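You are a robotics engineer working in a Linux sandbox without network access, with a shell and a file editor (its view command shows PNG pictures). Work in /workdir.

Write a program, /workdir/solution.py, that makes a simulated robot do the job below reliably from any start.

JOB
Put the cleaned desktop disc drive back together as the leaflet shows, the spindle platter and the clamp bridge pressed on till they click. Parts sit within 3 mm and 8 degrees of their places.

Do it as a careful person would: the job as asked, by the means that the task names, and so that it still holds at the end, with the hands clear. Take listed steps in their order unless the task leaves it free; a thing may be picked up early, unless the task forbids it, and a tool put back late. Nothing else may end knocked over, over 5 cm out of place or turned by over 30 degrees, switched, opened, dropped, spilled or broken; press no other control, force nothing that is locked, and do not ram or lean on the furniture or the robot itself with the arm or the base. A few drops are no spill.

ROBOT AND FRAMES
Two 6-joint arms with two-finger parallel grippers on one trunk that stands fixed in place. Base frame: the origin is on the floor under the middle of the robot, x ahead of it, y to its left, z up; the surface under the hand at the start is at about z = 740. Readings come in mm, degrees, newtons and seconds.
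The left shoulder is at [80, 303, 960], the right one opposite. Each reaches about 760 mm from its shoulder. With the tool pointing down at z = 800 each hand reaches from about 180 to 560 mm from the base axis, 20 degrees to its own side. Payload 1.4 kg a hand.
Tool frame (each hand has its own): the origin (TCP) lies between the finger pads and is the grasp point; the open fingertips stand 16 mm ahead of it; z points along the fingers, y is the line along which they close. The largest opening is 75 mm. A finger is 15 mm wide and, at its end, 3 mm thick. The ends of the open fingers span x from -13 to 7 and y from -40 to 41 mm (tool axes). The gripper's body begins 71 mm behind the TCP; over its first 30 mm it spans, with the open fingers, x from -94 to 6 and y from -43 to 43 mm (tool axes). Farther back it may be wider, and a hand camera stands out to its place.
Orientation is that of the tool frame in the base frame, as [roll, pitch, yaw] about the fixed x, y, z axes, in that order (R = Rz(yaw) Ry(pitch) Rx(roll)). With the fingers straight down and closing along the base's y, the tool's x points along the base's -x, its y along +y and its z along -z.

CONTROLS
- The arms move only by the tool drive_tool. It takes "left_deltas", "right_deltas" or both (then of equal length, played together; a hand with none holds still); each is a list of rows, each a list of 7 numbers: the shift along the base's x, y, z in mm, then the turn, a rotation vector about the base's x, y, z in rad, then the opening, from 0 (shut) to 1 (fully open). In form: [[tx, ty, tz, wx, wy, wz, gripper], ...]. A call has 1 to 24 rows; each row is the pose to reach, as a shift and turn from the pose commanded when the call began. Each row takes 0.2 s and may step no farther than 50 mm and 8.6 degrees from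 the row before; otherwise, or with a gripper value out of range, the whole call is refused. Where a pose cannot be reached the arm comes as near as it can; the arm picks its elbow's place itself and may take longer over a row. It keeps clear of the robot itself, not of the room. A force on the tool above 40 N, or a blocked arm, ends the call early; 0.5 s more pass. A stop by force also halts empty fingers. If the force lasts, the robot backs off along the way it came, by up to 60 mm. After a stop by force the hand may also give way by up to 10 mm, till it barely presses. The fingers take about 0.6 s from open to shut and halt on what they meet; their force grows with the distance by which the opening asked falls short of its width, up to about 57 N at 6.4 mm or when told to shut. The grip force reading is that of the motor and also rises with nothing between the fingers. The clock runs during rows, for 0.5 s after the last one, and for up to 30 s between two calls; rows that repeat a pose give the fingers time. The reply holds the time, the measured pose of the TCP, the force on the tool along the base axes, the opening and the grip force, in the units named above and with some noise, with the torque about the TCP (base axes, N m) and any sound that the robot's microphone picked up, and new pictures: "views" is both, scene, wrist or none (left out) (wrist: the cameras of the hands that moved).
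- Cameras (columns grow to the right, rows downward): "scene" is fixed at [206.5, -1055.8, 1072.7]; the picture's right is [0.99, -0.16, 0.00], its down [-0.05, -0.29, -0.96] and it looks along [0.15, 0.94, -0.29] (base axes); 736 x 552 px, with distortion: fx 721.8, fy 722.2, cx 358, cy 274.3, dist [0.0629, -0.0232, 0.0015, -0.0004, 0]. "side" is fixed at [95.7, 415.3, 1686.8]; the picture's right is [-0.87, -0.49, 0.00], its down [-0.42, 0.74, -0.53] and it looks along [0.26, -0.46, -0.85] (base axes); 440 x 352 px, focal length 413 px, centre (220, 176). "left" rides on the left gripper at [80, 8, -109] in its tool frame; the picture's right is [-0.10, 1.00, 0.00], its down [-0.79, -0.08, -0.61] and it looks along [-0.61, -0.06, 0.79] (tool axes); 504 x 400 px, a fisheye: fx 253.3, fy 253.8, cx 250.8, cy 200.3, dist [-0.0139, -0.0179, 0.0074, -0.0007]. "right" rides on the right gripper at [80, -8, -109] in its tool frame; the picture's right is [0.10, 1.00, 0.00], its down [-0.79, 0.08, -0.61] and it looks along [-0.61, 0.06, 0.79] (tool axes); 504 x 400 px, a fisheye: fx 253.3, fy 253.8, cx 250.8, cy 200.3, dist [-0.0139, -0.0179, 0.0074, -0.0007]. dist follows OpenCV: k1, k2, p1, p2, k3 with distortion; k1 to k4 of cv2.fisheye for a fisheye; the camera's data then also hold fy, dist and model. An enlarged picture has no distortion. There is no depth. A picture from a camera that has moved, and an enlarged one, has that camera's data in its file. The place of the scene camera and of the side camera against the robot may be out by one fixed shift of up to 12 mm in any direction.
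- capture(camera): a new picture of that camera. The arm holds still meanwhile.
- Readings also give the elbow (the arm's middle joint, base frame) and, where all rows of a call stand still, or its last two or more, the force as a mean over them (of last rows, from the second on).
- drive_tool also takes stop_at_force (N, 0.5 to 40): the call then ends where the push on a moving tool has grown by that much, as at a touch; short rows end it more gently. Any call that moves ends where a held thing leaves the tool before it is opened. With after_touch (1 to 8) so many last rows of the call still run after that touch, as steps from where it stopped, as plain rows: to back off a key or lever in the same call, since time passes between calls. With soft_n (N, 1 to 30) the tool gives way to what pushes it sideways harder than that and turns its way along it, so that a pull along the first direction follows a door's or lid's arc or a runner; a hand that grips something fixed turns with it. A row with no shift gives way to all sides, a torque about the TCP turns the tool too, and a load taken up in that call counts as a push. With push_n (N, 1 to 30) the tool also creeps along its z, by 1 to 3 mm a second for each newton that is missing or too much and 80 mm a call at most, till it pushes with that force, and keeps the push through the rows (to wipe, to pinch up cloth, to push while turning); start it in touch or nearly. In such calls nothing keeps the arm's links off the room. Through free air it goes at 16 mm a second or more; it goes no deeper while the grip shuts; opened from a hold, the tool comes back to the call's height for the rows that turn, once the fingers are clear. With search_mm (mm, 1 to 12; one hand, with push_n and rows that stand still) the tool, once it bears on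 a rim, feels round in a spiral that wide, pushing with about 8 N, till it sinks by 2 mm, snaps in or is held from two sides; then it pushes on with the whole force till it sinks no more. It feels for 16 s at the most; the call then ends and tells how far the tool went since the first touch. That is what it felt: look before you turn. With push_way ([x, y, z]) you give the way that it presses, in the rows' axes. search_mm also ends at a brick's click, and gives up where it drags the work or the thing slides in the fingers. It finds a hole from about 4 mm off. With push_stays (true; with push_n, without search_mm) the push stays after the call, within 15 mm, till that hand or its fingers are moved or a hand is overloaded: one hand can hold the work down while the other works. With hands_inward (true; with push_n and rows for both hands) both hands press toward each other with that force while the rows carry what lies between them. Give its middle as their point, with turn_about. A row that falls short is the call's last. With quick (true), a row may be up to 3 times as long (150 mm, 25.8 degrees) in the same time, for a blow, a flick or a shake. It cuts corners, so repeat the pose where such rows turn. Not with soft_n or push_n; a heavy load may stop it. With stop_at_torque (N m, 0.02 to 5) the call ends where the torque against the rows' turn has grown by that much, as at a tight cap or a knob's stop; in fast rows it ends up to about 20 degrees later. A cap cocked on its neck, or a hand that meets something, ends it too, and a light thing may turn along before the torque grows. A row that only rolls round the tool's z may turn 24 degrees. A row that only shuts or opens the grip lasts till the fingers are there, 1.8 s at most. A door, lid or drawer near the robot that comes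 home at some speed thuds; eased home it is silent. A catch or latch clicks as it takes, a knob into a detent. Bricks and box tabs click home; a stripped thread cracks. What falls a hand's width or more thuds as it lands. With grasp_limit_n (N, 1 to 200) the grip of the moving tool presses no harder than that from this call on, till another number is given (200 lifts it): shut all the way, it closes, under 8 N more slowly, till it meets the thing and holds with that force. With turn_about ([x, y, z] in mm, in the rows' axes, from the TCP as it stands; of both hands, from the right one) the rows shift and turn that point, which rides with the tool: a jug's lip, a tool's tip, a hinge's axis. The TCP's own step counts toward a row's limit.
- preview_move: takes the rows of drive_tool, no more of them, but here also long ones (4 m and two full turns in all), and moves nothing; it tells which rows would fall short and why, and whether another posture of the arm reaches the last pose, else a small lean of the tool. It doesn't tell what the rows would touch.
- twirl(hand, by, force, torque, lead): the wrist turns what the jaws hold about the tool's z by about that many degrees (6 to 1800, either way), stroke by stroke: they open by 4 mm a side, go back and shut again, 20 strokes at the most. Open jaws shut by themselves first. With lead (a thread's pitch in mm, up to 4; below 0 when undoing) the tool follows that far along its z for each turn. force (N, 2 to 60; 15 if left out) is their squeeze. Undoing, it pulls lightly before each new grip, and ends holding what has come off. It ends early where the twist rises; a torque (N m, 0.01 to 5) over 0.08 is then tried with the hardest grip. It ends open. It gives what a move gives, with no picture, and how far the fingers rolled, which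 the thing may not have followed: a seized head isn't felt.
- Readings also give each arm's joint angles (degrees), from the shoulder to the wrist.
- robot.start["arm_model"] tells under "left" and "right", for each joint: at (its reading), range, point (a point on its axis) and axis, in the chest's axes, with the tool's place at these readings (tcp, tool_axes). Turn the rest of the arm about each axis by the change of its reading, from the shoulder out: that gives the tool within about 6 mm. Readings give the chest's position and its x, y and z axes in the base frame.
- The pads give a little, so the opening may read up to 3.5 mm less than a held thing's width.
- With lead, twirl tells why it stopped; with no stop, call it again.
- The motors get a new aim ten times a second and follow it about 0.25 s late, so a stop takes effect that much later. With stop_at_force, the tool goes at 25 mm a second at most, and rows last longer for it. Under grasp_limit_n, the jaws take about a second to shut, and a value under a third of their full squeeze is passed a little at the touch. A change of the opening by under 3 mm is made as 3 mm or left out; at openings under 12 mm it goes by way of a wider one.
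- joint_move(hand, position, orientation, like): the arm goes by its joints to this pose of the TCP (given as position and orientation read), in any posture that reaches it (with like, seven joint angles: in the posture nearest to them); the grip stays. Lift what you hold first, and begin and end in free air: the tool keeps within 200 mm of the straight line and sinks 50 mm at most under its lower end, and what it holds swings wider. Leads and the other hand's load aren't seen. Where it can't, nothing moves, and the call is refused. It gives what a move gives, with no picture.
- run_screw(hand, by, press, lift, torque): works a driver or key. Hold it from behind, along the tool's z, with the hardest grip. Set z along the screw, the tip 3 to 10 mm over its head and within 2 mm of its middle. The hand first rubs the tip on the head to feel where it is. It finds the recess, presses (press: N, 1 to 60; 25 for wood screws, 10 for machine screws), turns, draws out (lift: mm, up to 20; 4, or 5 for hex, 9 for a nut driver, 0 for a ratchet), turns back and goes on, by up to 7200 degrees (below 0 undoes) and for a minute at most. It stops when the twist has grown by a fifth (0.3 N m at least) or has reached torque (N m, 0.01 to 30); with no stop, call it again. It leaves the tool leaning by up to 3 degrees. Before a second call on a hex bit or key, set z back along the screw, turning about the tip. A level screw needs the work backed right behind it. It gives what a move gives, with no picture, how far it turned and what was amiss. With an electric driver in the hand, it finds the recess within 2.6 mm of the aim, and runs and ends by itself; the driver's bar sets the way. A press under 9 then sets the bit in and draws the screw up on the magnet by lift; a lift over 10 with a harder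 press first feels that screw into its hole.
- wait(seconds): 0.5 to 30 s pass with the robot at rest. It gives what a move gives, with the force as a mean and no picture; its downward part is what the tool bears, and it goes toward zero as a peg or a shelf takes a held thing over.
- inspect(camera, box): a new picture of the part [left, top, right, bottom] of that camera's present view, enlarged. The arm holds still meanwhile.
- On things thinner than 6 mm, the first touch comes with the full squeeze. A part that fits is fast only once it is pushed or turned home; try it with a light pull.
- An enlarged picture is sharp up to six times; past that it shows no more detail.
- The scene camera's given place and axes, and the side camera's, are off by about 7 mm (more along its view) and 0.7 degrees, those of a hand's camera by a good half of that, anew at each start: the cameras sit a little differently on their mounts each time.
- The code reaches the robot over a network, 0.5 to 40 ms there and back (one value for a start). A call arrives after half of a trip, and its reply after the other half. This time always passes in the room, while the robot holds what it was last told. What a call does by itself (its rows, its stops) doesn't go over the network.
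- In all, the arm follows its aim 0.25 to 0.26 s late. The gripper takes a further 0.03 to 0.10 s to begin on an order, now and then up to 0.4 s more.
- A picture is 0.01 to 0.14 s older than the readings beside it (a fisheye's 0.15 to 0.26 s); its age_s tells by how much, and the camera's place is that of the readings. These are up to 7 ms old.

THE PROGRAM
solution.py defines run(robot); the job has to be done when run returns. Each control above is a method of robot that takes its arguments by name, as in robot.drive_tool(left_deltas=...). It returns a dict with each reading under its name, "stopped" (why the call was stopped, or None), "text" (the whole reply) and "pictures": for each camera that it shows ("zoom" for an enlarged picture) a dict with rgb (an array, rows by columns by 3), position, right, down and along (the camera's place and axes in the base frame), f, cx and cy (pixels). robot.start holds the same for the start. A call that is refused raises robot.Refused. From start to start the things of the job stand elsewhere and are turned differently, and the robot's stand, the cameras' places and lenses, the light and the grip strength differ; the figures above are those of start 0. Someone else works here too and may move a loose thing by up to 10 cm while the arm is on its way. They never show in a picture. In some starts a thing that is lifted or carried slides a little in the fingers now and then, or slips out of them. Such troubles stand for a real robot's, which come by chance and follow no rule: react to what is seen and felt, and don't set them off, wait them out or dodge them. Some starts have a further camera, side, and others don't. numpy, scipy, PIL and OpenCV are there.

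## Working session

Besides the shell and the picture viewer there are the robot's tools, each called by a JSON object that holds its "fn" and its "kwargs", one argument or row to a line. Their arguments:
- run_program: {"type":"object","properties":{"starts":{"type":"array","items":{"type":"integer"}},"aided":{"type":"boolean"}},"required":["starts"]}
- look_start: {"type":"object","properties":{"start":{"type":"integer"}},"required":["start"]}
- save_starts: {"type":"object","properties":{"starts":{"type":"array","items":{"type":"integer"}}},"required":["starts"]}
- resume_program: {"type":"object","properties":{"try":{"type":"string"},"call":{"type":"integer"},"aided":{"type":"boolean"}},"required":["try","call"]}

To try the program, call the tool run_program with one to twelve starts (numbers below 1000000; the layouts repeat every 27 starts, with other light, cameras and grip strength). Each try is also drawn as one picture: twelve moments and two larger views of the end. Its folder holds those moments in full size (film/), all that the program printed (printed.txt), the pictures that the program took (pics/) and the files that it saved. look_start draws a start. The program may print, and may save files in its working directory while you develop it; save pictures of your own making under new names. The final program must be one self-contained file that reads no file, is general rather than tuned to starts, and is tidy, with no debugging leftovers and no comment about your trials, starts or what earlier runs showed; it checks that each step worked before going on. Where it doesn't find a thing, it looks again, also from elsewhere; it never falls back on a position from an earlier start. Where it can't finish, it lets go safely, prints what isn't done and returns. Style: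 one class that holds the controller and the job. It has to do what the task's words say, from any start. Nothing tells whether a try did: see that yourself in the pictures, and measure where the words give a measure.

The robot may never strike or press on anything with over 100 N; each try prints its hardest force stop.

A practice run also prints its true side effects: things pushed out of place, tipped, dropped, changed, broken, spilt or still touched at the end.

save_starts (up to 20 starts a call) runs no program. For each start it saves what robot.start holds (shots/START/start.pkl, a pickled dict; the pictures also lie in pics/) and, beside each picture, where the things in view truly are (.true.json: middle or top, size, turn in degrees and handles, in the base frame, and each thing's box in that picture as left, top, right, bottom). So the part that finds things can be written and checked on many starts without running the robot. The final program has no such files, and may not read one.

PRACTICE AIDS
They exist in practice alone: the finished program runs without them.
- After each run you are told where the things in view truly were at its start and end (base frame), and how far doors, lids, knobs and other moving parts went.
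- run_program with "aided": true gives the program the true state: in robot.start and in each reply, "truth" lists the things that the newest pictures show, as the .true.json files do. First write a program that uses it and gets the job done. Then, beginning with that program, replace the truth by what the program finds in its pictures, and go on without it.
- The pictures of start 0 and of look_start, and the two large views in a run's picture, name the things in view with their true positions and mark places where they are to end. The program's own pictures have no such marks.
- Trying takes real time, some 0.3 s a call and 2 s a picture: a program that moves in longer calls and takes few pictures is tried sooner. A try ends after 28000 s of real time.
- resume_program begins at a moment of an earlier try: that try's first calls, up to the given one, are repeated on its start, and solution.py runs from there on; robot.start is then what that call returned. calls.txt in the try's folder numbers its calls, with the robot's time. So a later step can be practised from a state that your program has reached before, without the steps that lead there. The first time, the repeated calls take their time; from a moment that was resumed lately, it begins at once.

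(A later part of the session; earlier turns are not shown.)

```bash
cd /workdir; cat src/e_space.py src/e_spot.py src/f_core.py
```

```text
# ---------------------------------------------------------------- room for the gripper

TIGHT, ROOMY, WIDE = 1.5, 5.0, 13.0
FINGER_GAP, HOVER = 4.5, 32.0
TILTS = (-10, 0, 10, 20, 28, 35, 41, 46, 50)
DOWNWARD = pose(axes=np.diag([-1.0, 1.0, -1.0]))


def reliefs_of(body):
    """Height maps of a model with 1 mm cells, widened by each of the three margins."""
    corner = np.floor(body.low[:2]) - WIDE - 2
    x, y = np.mgrid[corner[0]:body.high[0] + WIDE + 3, corner[1]:body.high[1] + WIDE + 3]
    rays = unit(np.c_[x.ravel(), y.ravel(), np.full(x.size, -1e5)])
    drops = np.concatenate([cast_on_model(body, np.array([0, 0, 1e5]), part)[0] * -part[:, 2]
                            for part in np.array_split(rays, len(rays) // 2000 + 1)])
    heights = np.maximum(1e5 - drops, -1e3).reshape(x.shape).astype(np.float32)
    return Record(corner=corner, maps={margin: cv2.dilate(heights, round_mask(margin)) for margin in (TIGHT, ROOMY, WIDE)})


def round_mask(radius):
    steps = np.arange(-int(radius), int(radius) + 1)
    return (np.hypot(steps, steps[:, None]) <= radius).astype(np.uint8)


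def cell_values(grid, cells):
    cells = np.rint(cells).astype(int)
    return grid[np.clip(cells[..., 0], 0, grid.shape[0] - 1), np.clip(cells[..., 1], 0, grid.shape[1] - 1)]


def gaps_over(reliefs, place, points, margin):
    """How far points are above a part that stands at this place."""
    local = apply(inverse(place), points)
    return local[..., 2] - cell_values(reliefs.maps[margin], local[..., :2] - reliefs.corner)


@functools.lru_cache(maxsize=None)
def gripper_points(opening):
    """Points on the underside of the gripper and its camera, in the tool's frame."""
    points = []
    for z in np.r_[15.5:-12:-3, -16:-51:-6]:
        back = np.interp(-z, [-16, 30, 50], [-6, -52, -94])
        thick = np.interp(-z, [-16, 10, 30, 50], [2.9, 7.4, 15.4, 21])
        for x in np.linspace(back, 6, 4 if z > 15 else 3):
            points += [(x, side * (opening / 2 + t), z) for side in (-1, 1) for t in (0, thick)]
    points += [(x, y, -53) for x in np.linspace(-96, 8, 8) for y in np.linspace(-60, 60, 9)]
    points += [(80 + 0.79 * v - 0.61 * w, u, -109 + 0.61 * v + 0.79 * w)
               for u in np.linspace(-32, 32, 5) for v in (-22, 0, 22) for w in (-24, 0)]
    return np.array(points)


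def tool_for_grip(grip, yaw, tilt):
    """The tool's pose on a part, leaning by tilt degrees about the closing line."""
    sine, cosine = np.sin(np.radians(tilt)), np.cos(np.radians(tilt))
    corner = 6.5 * np.sign(tilt) * (1 - max(0, 1 - abs(tilt) / 45) / cosine)
    ahead = corner * cosine - 16 * sine
    below = 16 * cosine + 6.5 * abs(sine) - 0.8 * abs(sine * cosine)
    return pose(grip.point, yaw=yaw) @ pose((ahead, 0, below), rotation([0, -np.radians(tilt), 0])) @ DOWNWARD


def grasps_of(kind):
    """All grasps of a kind of part, and the families of those that hold it in the same way."""
    grasps, families = [], {}
    for number, grip in enumerate(kind.grips):
        opening = min(75.0, grip.width + 2 * FINGER_GAP)
        points = np.vstack([gripper_points(opening), gripper_points(grip.width + 4)[:60]])
        for tilt, turn in itertools.product(TILTS, range(0, 360, 180 if kind.turns else 12)):
            tool = tool_for_grip(grip, grip.across + 90 + turn, tilt)
            if gaps_over(kind.reliefs, np.eye(4), apply(tool, gripper_points(opening)), TIGHT).min() > 0:
                families.setdefault((number, tilt, turn if kind.turns else 0), []).append(len(grasps))
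                closing = np.r_[tool[:3, 1], 0, 0, 0]
                grasps.append(Record(tool=tool, points=apply(tool, points), tilt=tilt, width=grip.width,
                                     upset=spread(0.5, (1, 1, 2)) + 2 * np.outer(closing, closing),
                                     level=grip.point[2], opening=opening, cost=grip.cost + ((tilt - 5) / 35) ** 2))
    return grasps, [np.array(family) for family in families.values()]


def holds(kind, costs):
    """The least of the grasps' costs in each family."""
    return np.minimum.reduceat(costs, [family[0] for family in kind.families], axis=-1)


def squashed(thing, width):
    """The model of a held thing, flattened between the fingers if it is soft."""
    body, across = thing.kind.body, thing.pose[1, :3]
    if not thing.kind.soft:
        return body
    stretch = np.eye(3) - np.clip(1.03 - 1.07 * width / np.ptp(body.points[:, 0]), 0, 0.3) * np.outer(across, across)
    return Record(**{**vars(body), 'stretch': stretch, 'shrink': np.linalg.inv(stretch), 'vagueness': 0.3})


def levelled(place, height):
    """The pose stood upright at a height."""
    return pose((*place[:2, 3], height), yaw=yaw_of(place))


def thinned(tools, shift=33, turn=6.5):
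    """Few enough of a path's poses to drive it at a good pace."""
    kept = [tools[0]]
    for tool, ahead in zip(tools[1:], tools[2:]):
        step = step_between(kept[-1], ahead)
        if np.linalg.norm(step[:3]) > shift or np.degrees(np.linalg.norm(step[3:])) > turn:
            kept.append(tool)
    return kept + [tools[-1]]


def paced(tools, shift, turn):
    """The poses after the first, filled in so that no step is longer than shift mm or turn degrees."""
    path = []
    for first, second in zip(tools, tools[1:]):
        run, spin = second[:3, 3] - first[:3, 3], rotation_vector(second[:3, :3] @ first[:3, :3].T)
        count = int(max(np.linalg.norm(run) / shift, np.degrees(np.linalg.norm(spin)) / turn)) + 1
        path += [pose(first[:3, 3] + run * share, rotation(spin * share) @ first[:3, :3])
                 for share in np.arange(1, count + 1) / count]
    return path


# ---------------------------------------------------------------- spotting parts in a wide picture

BENCH_LOW, BENCH_HIGH = np.array([170.0, -690.0]), np.array([840.0, 690.0])
TABLE, LIGHT, BLACKISH, REDDISH = range(4)
# Hues, as blue over red and green over both, with their classes: table, grey, red, orange, yellow, green, blue.
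HUES = np.array([(0.5, 0.05, TABLE), (0.08, 0.02, LIGHT), (-0.3, -0.22, REDDISH), (-0.9, -0.42, REDDISH),
                 (-0.6, 0.0, 4), (-1.2, 0.14, 4), (-0.6, 0.24, 5), (-1.2, 0.5, 5), (0.25, 0.35, 6), (1.0, 0.02, 7)])


def colour_classes(logs, darkest_grey, lightest_black):
    """One layer for each class of colour, from log colours that are balanced on the table."""
    red, green, blue = np.moveaxis(logs, -1, 0)[..., None]
    distance = (blue - red - HUES[:, 0]) ** 2 + 3 * (green - (red + blue) / 2 - HUES[:, 1]) ** 2
    layers = HUES[distance.argmin(-1), 2:] == np.arange(8)
    layers[..., BLACKISH] = (logs.mean(-1) < lightest_black) & (layers[..., LIGHT] | layers[..., TABLE])
    layers[..., :BLACKISH] &= logs.mean(-1, keepdims=True) > darkest_grey
    return layers


def classify(rgb):
    """The classes of colour in a wide picture, after evening out its light on the table."""
    image = cv2.GaussianBlur(rgb.astype(np.float32), (0, 0), 0.7)
    bluish = (image[..., 2] > 1.2 * image[..., 0] + 5) & (image[..., 2] > image[..., 1])
    if bluish.any():
        image *= TABLE_BLUE / np.median(image[bluish], axis=0)
    logs = np.log(image + DARK_LEVEL)
    table = colour_classes(logs, 4.2, 0)[..., TABLE:TABLE + 1].astype(np.float32)
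    excess = table * (logs - np.log(np.add(TABLE_BLUE, DARK_LEVEL))).astype(np.float32)
    light = cv2.GaussianBlur(excess, (0, 0), 16) / (cv2.GaussianBlur(table, (0, 0), 16)[..., None] + 0.03)
    return colour_classes(logs - light, 4.3, 4.6)


def bench_points(cell, height):
    x, y = np.mgrid[BENCH_LOW[0]:BENCH_HIGH[0]:cell, BENCH_LOW[1]:BENCH_HIGH[1]:cell]
    return np.dstack([x, y, np.full(x.shape, height)])


def from_above(layers, lens, camera, points):
    """A wide picture's layers at a grid of points; empty where the view is too flat."""
    pixels = fisheye_pixels(lens, apply(inverse(camera), points.reshape(-1, 3))).reshape(*points.shape[:2], 2)
    pixels[unit(points - camera[:3, 3])[..., 2] > -0.47] = -9
    return cv2.remap(layers.astype(np.float32), (pixels - 0.5).astype(np.float32), None, cv2.INTER_LINEAR)


def stencils_of(scene, cell, yaws):
    """For each yaw, where each class of colour lies on and around some models seen from above."""
    half = int((scene[0][0].radius + 12) / cell)
    x, y = np.mgrid[-half:half + 1, -half:half + 1] * cell
    rays, stencils = unit(np.c_[x.ravel(), y.ravel(), np.full(x.size, -1e4)]), []
    for yaw in yaws:
        _, logs, owner = cast([(body, pose((0, 0, -1e4), yaw=yaw) @ place) for body, place in scene], rays)
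        image = cv2.GaussianBlur(np.exp(logs).reshape(*x.shape, 3), (0, 0), 2.6 / cell)
        layers = colour_classes(np.log(image), 4.65, 4.65)
        outside = ndimage.distance_transform_edt(~ndimage.binary_fill_holes(owner.reshape(x.shape) >= 0))
        layers[..., TABLE] = (outside > 1.5) & (outside < 4.5)
        stencils.append(cv2.GaussianBlur(layers.astype(np.float32), (0, 0), 0.7) ** 2 * layers)
    return stencils


def likeness(layers, stencil):
    """How well a stencil's colours are all found, around each cell of the layers."""
    areas = stencil.sum((0, 1))
    shares = np.sqrt(areas) * (areas > max(2.5, 0.015 * areas.sum()))
    total = 0
    for layer in np.flatnonzero(shares):
        found = cv2.filter2D(layers[..., layer], -1, stencil[..., layer] / areas[layer], borderType=cv2.BORDER_CONSTANT)
        total = total + shares[layer] / shares.sum() * np.log(0.05 + 0.95 * np.maximum(found, 0))
    return np.exp(total)


def spot(layers, lens, camera, kind, scene):
    """Scored places at which a wide picture may show a kind of part; scene holds it and what sits on it."""
    cell, rest = np.clip(kind.body.radius / 14, 1.5, 5), TABLE_Z + kind.rest
    points = bench_points(cell, rest + 0.6 * kind.body.high[2])
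    above = from_above(layers, lens, camera, points)
    yaws = range(0, 360 // len(kind.turns), 15) if kind.turns else [0]
    scores = np.array([likeness(above, stencil) for stencil in stencils_of(scene, cell, yaws)])
    best = scores.max(0)
    peaks = np.argwhere((best > 0.5) & (best == ndimage.maximum_filter(best, int(1.5 * kind.body.radius / cell))))
    return [Record(kind=kind, score=best[i, j], place=pose((*points[i, j, :2], rest), yaw=yaws[scores[:, i, j].argmax()]))
            for i, j in peaks]


# ---------------------------------------------------------------- the controller

UP = np.array([0.0, 0.0, 1.0])
ON_TABLE = spread((2, 2, 0.3), (0.3, 0.3, 2))
SLID, NUDGED = spread(2.5, 5), spread(0.5, 0.4)
PADS = pose((0, 0, 12))
ANYWHERE = spread((500, 500, 0), (0, 0, 90))
MAP_CELL = 4
# Where a part is aimed, try by try, in mm outwards from the arm and across.
FEELERS = np.array([(0, 0, 0), (0, 0, 0), (-1.4, 0, 0), (0, 1.4, 0), (0, -1.4, 0), (1.4, 0, 0), (-2.2, 1.4, 0), (-2.2, -1.4, 0)])
EXTRA_MOVE, FAIR_OUTLOOK = 2, 12
# The tool's x, z and tilt for a view of the bench, and the x that is then in the middle of it.
NEAR_VIEW, FAR_VIEW = (345, 950, 0, 340), (490, 975, 26, 620)


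class Thing(Record):
    __eq__, __ne__, __hash__ = object.__eq__, object.__ne__, object.__hash__


class Setback(Exception):
    """A step did not go as it should."""


class DriveAssembly:
    """Finds the parts, keeps an estimate of them and of the arms' errors, and builds the drive."""

    def __init__(self, robot):
        self.robot, self.reply = robot, robot.start
        self.kinds = {kind.name: kind for kind in drive_parts()}
        for kind in self.kinds.values():
            kind.reliefs = reliefs_of(kind.body)
            kind.grasps, kind.families = grasps_of(kind)
        self.doubt = np.zeros((0, 0))
        self.arms = [self.new_arm('left', 1), self.new_arm('right', -1)]
        self.things = [self.new_thing(kind) for kind in self.kinds.values() for _ in kind.seats or 'a']
        self.chassis = self.things[0]
        bases = {thing.kind.name: thing for thing in self.things}
        self.steps = [Record(kind=kind, base=bases[kind.base], seat=seat, part=None)
                      for kind in self.kinds.values() for seat in kind.seats]
        self.random = np.random.default_rng(0)
        self.shots, self.sited, self.clicked = [], False, False
        self.bare = np.zeros(bench_points(MAP_CELL, 0).shape[:2], bool)
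        self.tall = np.zeros(self.bare.shape)
        self.rehearse()

    # ------------------------------------------------------------ the estimate

    def new_block(self, covariance):
        self.doubt = block_diag(self.doubt, covariance)
        return np.arange(len(self.doubt) - len(covariance), len(self.doubt))

    def new_arm(self, hand, side):
        start = self.robot.start
        links = links_of(start['arm_model'][hand], np.array(start['chest position']))
        tool, lens = read_tool(start, hand), start['pictures'][hand]
        joints = backward(links, tool)[0]
        return Record(hand=hand, side=side, links=links, lens=lens, mount=inverse(tool) @ camera_place(lens),
                      errors=np.zeros(len(ARM_DOUBTS)), block=self.new_block(first_doubt(links, joints)),
                      joints=joints, motors=joints, aim=joints, looked_from=joints, opening=75.0,
                      width=start[hand + '_grip_width'], load=None, hold=None)

    def new_thing(self, kind):
        return Thing(kind=kind, body=kind.body, pose=np.eye(4), holder=None, block=self.new_block(ANYWHERE), step=None,
                     lost=True, match=0)

    def present(self, *but):
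        """The things whose places are known, apart from these and what rides on them."""
        def counts(item):
            return not isinstance(item, Thing) or not item.lost and item not in but and counts(item.holder)
        return [thing for thing in self.things if counts(thing)]

    def reset(self, thing, holder, place, covariance):
        """Start a thing's estimate afresh at a place in the base frame, riding on holder."""
        thing.holder, thing.pose = holder, inverse(self.where(holder)) @ place
        self.doubt[thing.block, :] = self.doubt[:, thing.block] = 0
        self.loosen(thing, covariance)

    def attach(self, thing, holder):
        """Let a thing ride on another holder from now on, keeping what is known of its place."""
        place = self.where(thing)
        change = adjoint(inverse(place)) @ (self.influence(thing) - self.influence(holder))
        thing.holder, thing.pose = holder, inverse(self.where(holder)) @ place
        self.doubt[thing.block, :] = change @ self.doubt
        self.doubt[:, thing.block] = self.doubt @ change.T

    def loosen(self, thing, covariance):
        count = 6 if thing.kind.turns else 5
        self.doubt[np.ix_(thing.block[:count], thing.block[:count])] += covariance[:count, :count]

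    def where(self, item):
        """The pose of an arm's tool or of a thing in the base frame."""
        if item is None:
            return np.eye(4)
        if hasattr(item, 'hand'):
            return tool_at(item, item.joints)
        return self.where(item.holder) @ item.pose

    def camera(self, arm, joints=None):
        return nudged(tool_at(arm, arm.joints if joints is None else joints) @ arm.mount, arm.errors[MOUNT])

    def influence(self, item):
        """How each number of the estimate moves an item, as steps in the base frame."""
        steps = np.zeros((6, len(self.doubt)))
        if hasattr(item, 'hand'):
            tool = self.where(item)
            changed = [tool_at(item, item.joints, item.errors + 1e-4 * way) for way in np.eye(len(item.errors))]
            steps[:, item.block] = adjoint(tool) @ np.array([step_between(tool, c) for c in changed]).T / 1e-4
        elif item is not None:
            steps = self.influence(item.holder)
            steps[:, item.block] += adjoint(self.where(item))
        return steps

    def sighting(self, arm, item):
        """An item's pose in an arm's camera, and how each number of the estimate changes it."""
        camera, place = self.camera(arm), self.where(item)
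        steps = self.influence(item) - self.influence(arm)
        steps[:, arm.block[MOUNT]] -= adjoint(camera)
        return inverse(camera) @ place, adjoint(inverse(place)) @ steps

    def surprise(self, arm, item, found):
        """By how many standard deviations a fit differs from what was expected."""
        expected, slope = self.sighting(arm, item)
        information = found.information + 1e-4 * np.eye(6)
        miss = step_between(expected, found.place) + np.linalg.solve(information, found.pull)
        return np.sqrt(miss @ np.linalg.solve(slope @ self.doubt @ slope.T + found.bias + np.linalg.inv(information), miss))

    def absorb(self, arm, item, found):
        """Correct the estimate by a fit (an iterated Kalman step)."""
        damping = np.linalg.inv(np.eye(6) + found.information @ found.bias)
        information, pull = damping @ found.information, damping @ found.pull
        done = np.zeros(len(self.doubt))
        for last in (False, True):
            expected, slope = self.sighting(arm, item)
            gain = self.doubt @ slope.T @ np.linalg.inv(np.eye(6) + information @ slope @ self.doubt @ slope.T)
            step = gain @ (information @ (step_between(expected, found.place) + slope @ done) + pull) - done
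            if last:
                self.doubt -= gain @ information @ slope @ self.doubt
            carry = self.correct(step)
            done, self.doubt = carry @ (done + step), carry @ (self.doubt + self.doubt.T) @ carry.T / 2

    def correct(self, step):
        """Shift the estimate by a step; gives the matrix that carries errors over into the things' new axes."""
        carry = np.eye(len(step))
        for arm in self.arms:
            arm.errors += step[arm.block]
        for thing in self.things:
            change = nudged(np.eye(4), step[thing.block])
            thing.pose = thing.pose @ change
            carry[np.ix_(thing.block, thing.block)] = adjoint(inverse(change))
        return carry

    def forget_play(self, arm):
        """The play in an arm is another after each move."""
        travel = joint_travel(arm.joints, arm.looked_from)
        keep = np.exp(-travel / 40) * (1 - 0.02 * min(1.0, travel))
        play = arm.block[PLAY]
        arm.errors[PLAY] *= keep
        self.doubt[play, :] *= keep
        self.doubt[:, play] *= keep
        self.doubt[play, play] += (1 - keep ** 2) * ARM_DOUBTS[PLAY] ** 2
        arm.looked_from = arm.joints

    # ------------------------------------------------------------ looking

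    def zoom(self, arm, box):
        picture = self.robot.inspect(camera=arm.hand, box=[int(v) for v in box])['pictures']['zoom']
        follow(arm, backward(arm.links, camera_place(picture) @ inverse(arm.mount))[0])
        self.forget_play(arm)
        return view_of(picture)

    def zoom_on(self, arm, points, border=8):
        """An enlarged picture that shows these points of the base frame."""
        size = np.array(arm.lens['rgb'].shape[1::-1])
        pixels = np.clip(fisheye_pixels(arm.lens, apply(inverse(self.camera(arm)), points)), 0, size)
        half = np.clip(np.ptp(pixels, axis=0).max() / 2 + border, 32, 125)
        middle = np.clip((pixels.min(0) + pixels.max(0)) / 2, half, size - half)
        return self.zoom(arm, np.r_[middle - half, middle + half])

    def scene_for(self, arm, but):
        """Everything known, apart from one item, as models in an arm's camera."""
        back = inverse(self.camera(arm))
        scene = [(thing.body, back @ self.where(thing)) for thing in self.present() if thing is not but]
        return scene + [(gripper_model(arm.width), back @ self.where(arm))] * (but is not arm)

    def fit_item(self, arm, view, item, extra=0, change=np.eye(4)):
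        """Fit an item's model to a picture; None if it does not show there."""
        body = gripper_model(arm.width) if item is arm else item.body
        expected, slope = self.sighting(arm, item)
        covariance = 1.5 * slope @ self.doubt @ slope.T + spread(0.7, 0.5) + extra
        found = fit(view, body, expected @ change, covariance, self.scene_for(arm, item))
        return found if found and found.match > (0.72 if item is arm else item.kind.match) else None

    def look(self, arm, thing, upset=ON_TABLE):
        """Take a close look at a thing that may have been upset by so much; tells whether it showed."""
        self.forget_play(arm)
        expected, slope = self.sighting(arm, thing)
        unsure = np.sqrt(np.linalg.eigvalsh((slope @ self.doubt @ slope.T + upset)[:3, :3])[-1])
        border = 6 + 2 * unsure / np.linalg.norm(expected[:3, 3]) * arm.lens['f']
        found = self.fit_item(arm, self.zoom_on(arm, apply(self.where(thing), thing.body.points), border), thing, upset)
        if found:
            if self.surprise(arm, thing, found) > 4.5:
                self.loosen(thing, upset)
            self.absorb(arm, thing, found)
        return bool(found)

    def look_at_fingers(self, arm):
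        tips = apply(self.where(arm), [(0, side * (arm.width / 2 + 8), z) for side in (-1, 1) for z in (16, -25)])
        found = self.fit_item(arm, self.zoom_on(arm, tips, 15), arm)
        if found:
            self.absorb(arm, arm, found)
        return bool(found)
```

```bash
cd /workdir; cat src/g_move.py src/h_find.py src/i_plan.py
```

```text
    # ------------------------------------------------------------ moving

    def send(self, arm, readings, passing=(), **options):
        """Drive through tool poses as the arm reads them; tells whether the call ran to its end."""
        origin = forward(arm.links, arm.aim)
        rows = [[*(step[:3, 3] - origin[:3, 3]).tolist(), *rotation_vector(step[:3, :3] @ origin[:3, :3].T).tolist(),
                 arm.opening / 75] for step in readings]
        self.reply = self.robot.drive_tool(**{arm.hand + '_deltas': rows}, **options)
        whole = not self.reply['stopped'] and 'out of reach' not in self.reply['text']
        for motors in [*passing, backward(arm.links, read_tool(self.reply, arm.hand))[0]]:
            follow(arm, motors)
        arm.aim = backward(arm.links, readings[-1])[0] if whole else arm.motors
        arm.width = self.reply[arm.hand + '_grip_width']
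        self.clicked |= 'snap' in self.reply['text']
        if arm.load and 'left the tool' in self.reply['text']:
            thing = arm.load
            self.let_go(arm, None, SLID)
            self.lose(thing, 'has slipped out of the fingers')
        return whole

    def go(self, arm, tools, pace=35, hold=2, touching=False):
        """Drive the tool through true poses; in free air, learn how far the arm sags from its aim."""
        path = joints_for(arm, np.array(paced([self.where(arm), *tools], pace, 7)))[0]
        motors, aims = aims_along(arm, np.clip(path, *arm.links.limits.T))
        trust = 1 - 0.65 * np.exp(-joint_travel(arm.joints, path[-1]) / 12)
        readings = paced(forward(arm.links, np.vstack([arm.aim, aims])), 48, 8.4)
        readings += readings[-1:] * hold
        for first in range(0, len(readings), 24):
            if not self.send(arm, readings[first:first + 24], () if touching else motors[:-1]):
                if touching:
                    return
                raise Setback(f"the {arm.hand} arm was stopped ({self.reply['stopped'] or 'out of reach'})")
        if not touching:
            arm.aim = arm.aim + trust * (arm.motors - motors[-1])

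    def bear(self, arm, rest, force):
        """Press the held thing straight down with a force, by aiming the soft joints past their angles at rest."""
        heights = (forward(arm.links, rest + 1e-4 * np.eye(7, 6)) @ arm.load.pose)[:, 2, 3]
        aim = rest - force * (heights[:6] - heights[6]) / 1e-4 / STIFFNESS
        readings = paced(forward(arm.links, np.array([arm.aim, aim])), 30, 5)
        return self.send(arm, readings + readings[-1:] * 2)

    def set_fingers(self, arm, opening, force=200):
        arm.opening = float(np.clip(opening, 0, 75))
        self.send(arm, [forward(arm.links, arm.aim)] * 3, grasp_limit_n=force)

    def settle(self, arm, target, tolerance):
        """Correct the tool's place until it is within a tolerance sideways."""
        for attempt in range(7):
            miss = target[:3, 3] - self.where(arm)[:3, 3]
            if np.hypot(*miss[:2]) < tolerance * (1 + 0.15 * attempt) and abs(miss[2]) < 1.5:
                break
            self.go(arm, [target], pace=8, hold=1)

    def rise(self, arm, height, pace=10):
        self.go(arm, [shifted(self.where(arm), UP * height)], pace=pace)

    def gaps(self, points, margin, but=()):
        """How far points are above the table and all that stands on it."""
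        gaps = points[..., 2] - TABLE_Z - cell_values(self.tall, (points[..., :2] - BENCH_LOW) / MAP_CELL)
        low, high = points.reshape(-1, 3).min(0), points.reshape(-1, 3).max(0)
        for thing in self.present(*but):
            place, reach = self.where(thing), thing.kind.body.radius + margin + 5
            if np.all((place[:2, 3] > low[:2] - reach) & (place[:2, 3] < high[:2] + reach)):
                gaps = np.minimum(gaps, gaps_over(thing.kind.reliefs, place, points, margin))
        return gaps

    def travel(self, arm, target, margin=18):
        """Rise, cross over everything in between and come down at the target."""
        goal = np.clip(joints_for(arm, target)[0], *arm.links.limits.T)
        tools = tool_at(arm, np.linspace(arm.joints, goal, int(joint_travel(goal, arm.joints) / 1.5) + 2))
        points = gripper_points(round(max(arm.width, arm.opening)))
        if arm.load:
            points = np.vstack([points, apply(arm.load.pose, outline(arm.load.kind.body, 1e3 * UP, 8)[0])])
        swept = points @ tools[:, :3, :3].transpose(0, 2, 1) + tools[:, None, :3, 3]
        levels = tools[:, 2, 3] + margin - self.gaps(swept, WIDE, [arm.load]).min(1)
        levels[[0, -1]] = np.maximum(levels[[0, -1]], tools[[0, -1], 2, 3])
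        tools[:, 2, 3] = np.minimum(np.maximum.accumulate(levels), np.maximum.accumulate(levels[::-1])[::-1])
        self.go(arm, [*thinned(tools), target])

    def park(self, arm):
        """Move an arm up to its own side, out of the other's way."""
        place = pose((290, arm.side * 400, 960), yaw=arm.side * 15) @ DOWNWARD
        if np.linalg.norm(step_between(self.where(arm), place)[:3]) > 40:
            self.travel(arm, place, margin=40)

    def call_on(self, arm):
        self.park(self.arms[arm.side > 0])

    # ------------------------------------------------------------ finding the parts

    def lookouts(self, aside=0):
        """The arms and tool poses from which the bench is searched, with the middle of each view."""
        return [Record(arm=arm, middle=np.array([ahead, arm.side * y + aside]),
                       tool=pose((x, arm.side * y + aside, z), rotation([0, -np.radians(tilt), 0])) @ DOWNWARD)
                for arm in self.arms
                for (x, z, tilt, ahead), y in ((NEAR_VIEW, 130), (FAR_VIEW, 130), (FAR_VIEW, 400), (NEAR_VIEW, 400))]

    def hidden(self, arm):
        """Where the gripper and its load fill an arm's wide picture."""
        rays, tool = fisheye_rays(arm.lens, 4), inverse(self.camera(arm)) @ self.where(arm)
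        scene = [(gripper_model(arm.width), tool)] + ([(arm.load.kind.body, tool @ arm.load.pose)] if arm.load else [])
        covered = (cast(scene, rays.reshape(-1, 3))[2] >= 0).reshape(rays.shape[:2])
        return np.kron(ndimage.binary_dilation(covered, iterations=3), np.ones((4, 4), bool))

    def assembly(self, thing):
        """A thing and all that rides on it, as models in its own frame."""
        return [(thing.kind.body, np.eye(4))] + [(body, rider.pose @ place) for rider in self.things
                                                 if rider.holder is thing for body, place in self.assembly(rider)]

    def scan(self, arm):
        """Take a wide picture, and a close look at whatever in it may be a part."""
        layers = classify(self.robot.capture(camera=arm.hand)['pictures'][arm.hand]['rgb'])
        layers[self.hidden(arm)] = False
        self.shots.append(Record(arm=arm, joints=arm.joints, layers=layers[..., [TABLE, REDDISH]]))
        for kind in sorted(self.kinds.values(), key=lambda kind: -kind.body.radius):
            loose = [thing for thing in self.things if thing.kind is kind and thing.holder is None]
            if loose:
                camera = self.camera(arm)
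                spots = spot(layers, arm.lens, camera, kind, self.assembly(loose[0]))
                guesses = [inverse(camera) @ each.place for each in sorted(spots, key=lambda each: -each.score)]
                for guess in [g for g in guesses if not self.screened(arm, apply(g, kind.body.centre), loose)][:len(loose) + 1]:
                    self.examine(arm, loose, guess)

    def screened(self, arm, point, but):
        """Whether a known thing lies between an arm's camera and a point in its frame."""
        back = inverse(self.camera(arm))
        scene = [(thing.kind.body, back @ self.where(thing)) for thing in self.present(*but)]
        return cast(scene, unit(point)[None])[0][0] < np.linalg.norm(point) + 8

    def examine(self, arm, candidates, guess):
        """Look closely at a place in an arm's camera where one of these like things seems to be."""
        def distance(thing):
            expected, slope = self.sighting(arm, thing)
            miss = step_between(expected, guess)[:3]
            return miss @ np.linalg.solve((slope @ self.doubt @ slope.T + vague)[:3, :3], miss)

        kind, sight = candidates[0].kind, np.r_[inverse(guess)[:3, 3], 0, 0, 0]
        vague = spread(2 + kind.body.radius / 20, (3, 3, 5)) + 0.035 ** 2 * np.outer(sight, sight)
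        thing = min((thing for thing in candidates if not thing.lost and distance(thing) < 16), key=distance,
                    default=next((thing for thing in candidates if thing.lost), None))
        if thing is None:
            return
        view = self.zoom_on(arm, apply(self.camera(arm) @ guess, kind.body.points), 12)
        if thing.lost:
            guesses = [guess @ pose(yaw=yaw) for yaw in (range(0, 360 // len(kind.turns), 90) if kind.turns else [0])]
        else:
            expected, slope = self.sighting(arm, thing)
            guesses = [pose(guess[:3, 3], expected[:3, :3])]
            vague[3:, 3:] = (1.5 * slope @ self.doubt @ slope.T + spread(0, 0.5))[3:, 3:]
        back = inverse(self.camera(arm))
        around = [(other.kind.body, back @ self.where(other)) for other in self.present(thing)]
        around.append((gripper_model(arm.width), back @ self.where(arm)))
        fits = [fit(view, kind.body, guess, vague, around + [(body, guess @ place) for body, place in self.assembly(thing)[1:]])
                for guess in guesses]
        found = max((each for each in fits if each), key=lambda each: each.match, default=None)
        self.note(arm, view, thing, found)
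        if found and found.match > max(kind.match, 0.65):
            self.enter(arm, thing, found)

    def enter(self, arm, thing, found):
        """Take a fit from afar into the estimate; if it contradicts a poorer one, it replaces that."""
        sight, poor = np.r_[inverse(found.place)[:3, 3], 0, 0, 0], 1 + 3 * (found.match < 0.9) * (thing.kind.slant > 1)
        found.bias = found.bias + poor ** 2 * (spread(0.5, 0.7) + 0.007 ** 2 * np.outer(sight, sight))
        if thing.lost or self.surprise(arm, thing, found) > 7:
            if not thing.lost and found.match < thing.match:
                return
            self.reset(thing, None, levelled(self.camera(arm) @ found.place, TABLE_Z + thing.kind.rest),
                       ANYWHERE + thing.kind.lie)
            thing.lost, thing.match = False, found.match
        self.absorb(arm, thing, found)

    def note(self, arm, view, thing, found):
        pass

    def footprint(self, thing, margin):
        """The cells of the bench's map that a thing covers."""
        return gaps_over(thing.kind.reliefs, self.where(thing), bench_points(MAP_CELL, TABLE_Z - 100), margin) < 0

    def map_bench(self):
        """Work out where the table is bare, or would be without the parts, and where something tall may stand."""
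        points = bench_points(MAP_CELL, TABLE_Z)
        seen = np.max([from_above(shot.layers, shot.arm.lens, self.camera(shot.arm, shot.joints), points)
                       for shot in self.shots], axis=0)
        pink = ndimage.binary_opening(seen[..., 1] > 0.5, round_mask(5))
        self.bare |= seen[..., 0] > 0.9
        low = self.bare | ndimage.binary_dilation(pink, iterations=3)
        for thing in self.present():
            if thing.holder is None:
                covered = self.footprint(thing, WIDE)
                low |= covered
                if thing.pose[2, 3] < TABLE_Z + 2 and tilt_of(thing.pose) < 2:
                    self.bare |= covered & ~pink
        unknown = ndimage.binary_opening(~low & (points[..., 0] > 520), round_mask(5))
        self.tall = ndimage.maximum_filter(np.minimum(1.8 * MAP_CELL * np.cumsum(unknown, axis=0), 280), 3)

    def survey(self):
        """Look over the whole bench with both hands, and once more from other places if a part is missing."""
        for aside in (0, -70):
            for lookout in self.lookouts(aside):
                if not aside or any(thing.lost for thing in self.things):
                    self.scan_from(lookout)
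                    self.look_at_fingers(lookout.arm)
        self.map_bench()
        cover = max(self.present(), key=lambda thing: thing.kind.slant, default=self.chassis)
        for thing in self.things:
            if thing.lost:
                thing.pose = cover.pose

    def scan_from(self, lookout):
        self.call_on(lookout.arm)
        self.travel(lookout.arm, lookout.tool, margin=60)
        self.scan(lookout.arm)

    def search(self, thing, views):
        """Look for a lost thing from up to so many lookouts around its last place; tells whether it was found."""
        last = self.where(thing)[:2, 3]
        lookouts = [lookout for aside in (0, -70, 60) for lookout in self.lookouts(aside)]
        for lookout in sorted(lookouts, key=lambda lookout: np.linalg.norm((lookout.middle - last) * [1, 0.5]))[:views]:
            if thing.lost:
                self.scan_from(lookout)
        self.map_bench()
        return not thing.lost

    # ------------------------------------------------------------ planning

    def posture_costs(self, kind, places, lifts=(0, HOVER)):
        """The cost of each arm's grasps of a kind at each of these places, clearance aside."""
        tools = np.asarray(places)[..., None, :, :] @ np.array([grasp.tool for grasp in kind.grasps])
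        costs = [np.max([posture_cost(arm, pose(UP * lift) @ tools) for lift in lifts], 0) for arm in self.arms]
        return np.stack(costs, -2) + [grasp.cost / 2 for grasp in kind.grasps]

    def room_costs(self, thing, place, but=()):
        """What its surroundings at a place add to each grasp of a thing; infinite where there is no room."""
        points = apply(place, np.array([grasp.points for grasp in thing.kind.grasps]))
        tight, roomy = (self.gaps(points, margin, [thing, *but]).min(1) for margin in (TIGHT, ROOMY))
        unseen = (points[..., 2] < TABLE_Z + 15) & ~cell_values(self.bare, (points[..., :2] - BENCH_LOW) / MAP_CELL)
        return np.where(tight < -0.5, np.inf, 0.8 * (roomy < -0.5) + 1.5 * unseen.any(1))

    def grasp_costs(self, thing, place=None, but=()):
        """The cost of each arm's grasps of a thing at a place, or of going on with the grasp that holds it now."""
        if place is None and hasattr(thing.holder, 'hand'):
            return np.array([[0 if arm.load is thing and arm.hold is grasp else np.inf for grasp in thing.kind.grasps]
                             for arm in self.arms])
        place = self.where(thing) if place is None else place
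        return self.posture_costs(thing.kind, place) + self.room_costs(thing, place, but)

    def rehearse(self):
        """Build the drive in thought, to learn where each seat lies and which grasps have room there."""
        self.chassis.pose, self.chassis.lost = pose((*BENCH_HIGH / 2, TABLE_Z + 20)), False
        for step, thing in zip(self.steps, self.things[1:]):
            thing.holder, thing.pose, thing.lost = step.base, step.seat, False
            step.places = [inverse(self.chassis.pose) @ self.where(thing) @ pose(yaw=turn) for turn in thing.kind.turns or [0]]
            step.room = self.room_costs(thing, self.where(thing))
            step.strain = np.array([(grasp.tilt / 25) ** 2 * (1 + thing.kind.clicks) for grasp in thing.kind.grasps])
        for thing in self.things:
            thing.holder, thing.lost = None, True

    def free_places(self, thing, but=(), reserved=False):
        """Poses at which a thing could stand on the bare table within easy reach."""
        taken = ndimage.binary_dilation(~self.bare, iterations=2) | reserved
        for other in self.present(thing, *but):
            taken |= self.footprint(other, WIDE)
        body, spots = thing.kind.body, np.mgrid[290:579:18, -528:529:22].reshape(2, -1).T
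        floor = np.stack(np.meshgrid(*(np.linspace(body.low[i], body.high[i], 2 + int(body.radius / 4)) for i in (0, 1))), -1)
        places = []
        for yaw in range(0, 360, 20) if thing.kind.turns else [0]:
            cells = (spots[:, None] + floor.reshape(-1, 2) @ pose(yaw=yaw)[:2, :2].T - BENCH_LOW) / MAP_CELL
            places += [pose((*spot, TABLE_Z), yaw=yaw) for spot in spots[~cell_values(taken, cells).any(1)]]
        return self.random.permutation(np.reshape(places, (-1, 4, 4)))[:500]

    def transfer(self, thing, taking, giving, goal):
        """The cheapest choice of an arm and a hold, given the grasps' costs where a thing is and at its goal."""
        kind = thing.kind
        costs = holds(kind, taking) + holds(kind, giving)
        arm, hold = np.unravel_index(costs.argmin(), costs.shape)
        take, give = (kind.grasps[kind.families[hold][each[arm, kind.families[hold]].argmin()]] for each in (taking, giving))
        return Record(thing=thing, arm=self.arms[arm], take=take, give=give, goal=goal, cost=costs.min(), step=None)

    def stopover(self, thing, taking, onward, goal, limit=np.inf, reserved=False):
        """The best transfer to a free place from which the thing can go on to a goal at the costs onward."""
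        kind, best = thing.kind, Record(cost=limit)
        if taking.min() + onward.min() + EXTRA_MOVE < limit:
            places, ends = self.free_places(thing, reserved=reserved), np.array([self.where(thing), goal])[:, :2, 3]
            legs = np.linalg.norm(places[:, None, :2, 3] - ends, axis=2).sum(1) - np.linalg.norm(ends[1] - ends[0])
            detours, rough = EXTRA_MOVE + legs / 600, holds(kind, self.posture_costs(kind, places, [0]))
            bounds = detours + sum((rough + holds(kind, costs)).min((1, 2)) for costs in (taking, onward))
            for index in np.argsort(bounds)[:25]:
                if bounds[index] < best.cost:
                    there = self.grasp_costs(thing, places[index])
                    move = self.transfer(thing, taking, there, places[index])
                    move.cost += self.transfer(thing, there, onward, goal).cost + detours[index]
                    best = min(best, move, key=lambda move: move.cost)
        return best if best.cost < limit else None

    def set_aside(self, thing, reserved):
        """A transfer that takes a thing off the reserved cells of the bench."""
        taking = self.grasp_costs(thing)
        return self.stopover(thing, taking, np.zeros(taking.shape), self.where(thing), reserved=reserved)

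    def make_room(self, thing):
        """A transfer of a neighbour that keeps the gripper from a thing."""
        place = self.where(thing)
        reserved = np.linalg.norm(bench_points(MAP_CELL, place[2, 3]) - place[:3, 3], axis=-1) < thing.kind.body.radius + 40
        others = [other for other in self.present(thing) if other.holder is None]
        for other in sorted(others, key=lambda other: self.grasp_costs(thing, but=[other]).min() + other.kind.body.radius / 40):
            if np.isfinite(self.grasp_costs(thing, but=[other])).any():
                move = self.set_aside(other, reserved | self.footprint(other, WIDE))
                if move:
                    return move
        return None

    def route(self, thing, goals, giving):
        """The first transfer on a thing's cheapest way to one of the goals, or None."""
        taking = self.grasp_costs(thing)
        direct = min((self.transfer(thing, taking, *pair) for pair in zip(giving, goals)), key=lambda move: move.cost)
        detour = self.stopover(thing, taking, np.min(giving, 0), goals[0], direct.cost)
        return detour or (direct if np.isfinite(direct.cost) else None)

    def outlook(self, sites):
        """What the steps that are left would cost with the chassis at each of these sites."""
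        total = np.zeros(len(sites))
        steps = [step for step in self.steps if not step.part]
        for step, thing in zip(steps, [thing for thing in self.things[1:] if not thing.step]):
            taking = holds(step.kind, self.grasp_costs(thing, but=[self.chassis]))
            taking = np.minimum(taking - taking.min(), EXTRA_MOVE + 1) if np.isfinite(taking).any() and not thing.lost else 0
            alive = np.isfinite(total)
            giving = self.posture_costs(step.kind, sites[alive, None] @ step.places, [0]) + step.room + step.strain
            total[alive] += (holds(step.kind, giving) + taking).min((1, 2, 3))
        return total

    def site_move(self):
        """The next transfer towards a better site for the chassis; None if it is best left where it is."""
        chassis, taking = self.chassis, self.grasp_costs(self.chassis)
        staying = self.outlook(self.where(chassis)[None])[0] - EXTRA_MOVE - len(self.assembly(chassis))
        if staying < FAIR_OUTLOOK:
            return None
        small = [thing for thing in self.present(chassis) if thing.holder is None and thing.kind.body.radius < 75]
        sites = self.free_places(chassis, small)
        rims = [apply(self.where(thing), thing.kind.body.points) * [1, 1, 0] for thing in small]
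        in_way = [[thing for thing, rim in zip(small, rims) if gaps_over(chassis.kind.reliefs, site, rim, WIDE).min() < 0]
                  for site in sites]
        rough = self.posture_costs(chassis.kind, sites, [0])
        costs = self.outlook(sites) + (EXTRA_MOVE + 1) * np.array([len(things) for things in in_way])
        costs += np.linalg.norm((sites - chassis.pose)[:, :2, 3], axis=1) / 120
        bounds = costs + np.minimum((taking + rough).min((1, 2)), taking.min() + rough.min((1, 2)) + 2 * EXTRA_MOVE)
        for _ in range(20):
            if bounds.min(initial=np.inf) >= staying:
                break
            index = bounds.argmin()
            bounds[index], site = np.inf, sites[index]
            move = self.route(chassis, [site], [self.grasp_costs(chassis, site, in_way[index])])
            if move and in_way[index]:
                blocker = max(in_way[index], key=lambda thing: thing.kind.body.radius)
                reserved = gaps_over(chassis.kind.reliefs, site, bench_points(MAP_CELL, 0), WIDE) < 0
                move = self.set_aside(blocker, ndimage.binary_dilation(reserved, iterations=4))
                bounds[[blocker in things for things in in_way]] = np.inf
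            if move:
                return move
        return self.make_room(chassis) if np.isinf(taking).all() and np.isinf(staying) else None

    def step_move(self, step):
        """The next transfer towards filling a step's seat, or None."""
        goals = [self.where(step.base) @ step.seat @ pose(yaw=turn) for turn in step.kind.turns or [0]]
        spares = [thing for thing in self.present() if thing.kind is step.kind and not thing.step]
        for thing in sorted(spares, key=lambda thing: self.grasp_costs(thing).min()):
            move = self.route(thing, goals, [self.grasp_costs(thing, goal) + step.strain for goal in goals])
            if move and any(move.goal is goal for goal in goals):
                move.step = step
            move = move or self.make_room(thing)
            if move:
                return move
        return None
```

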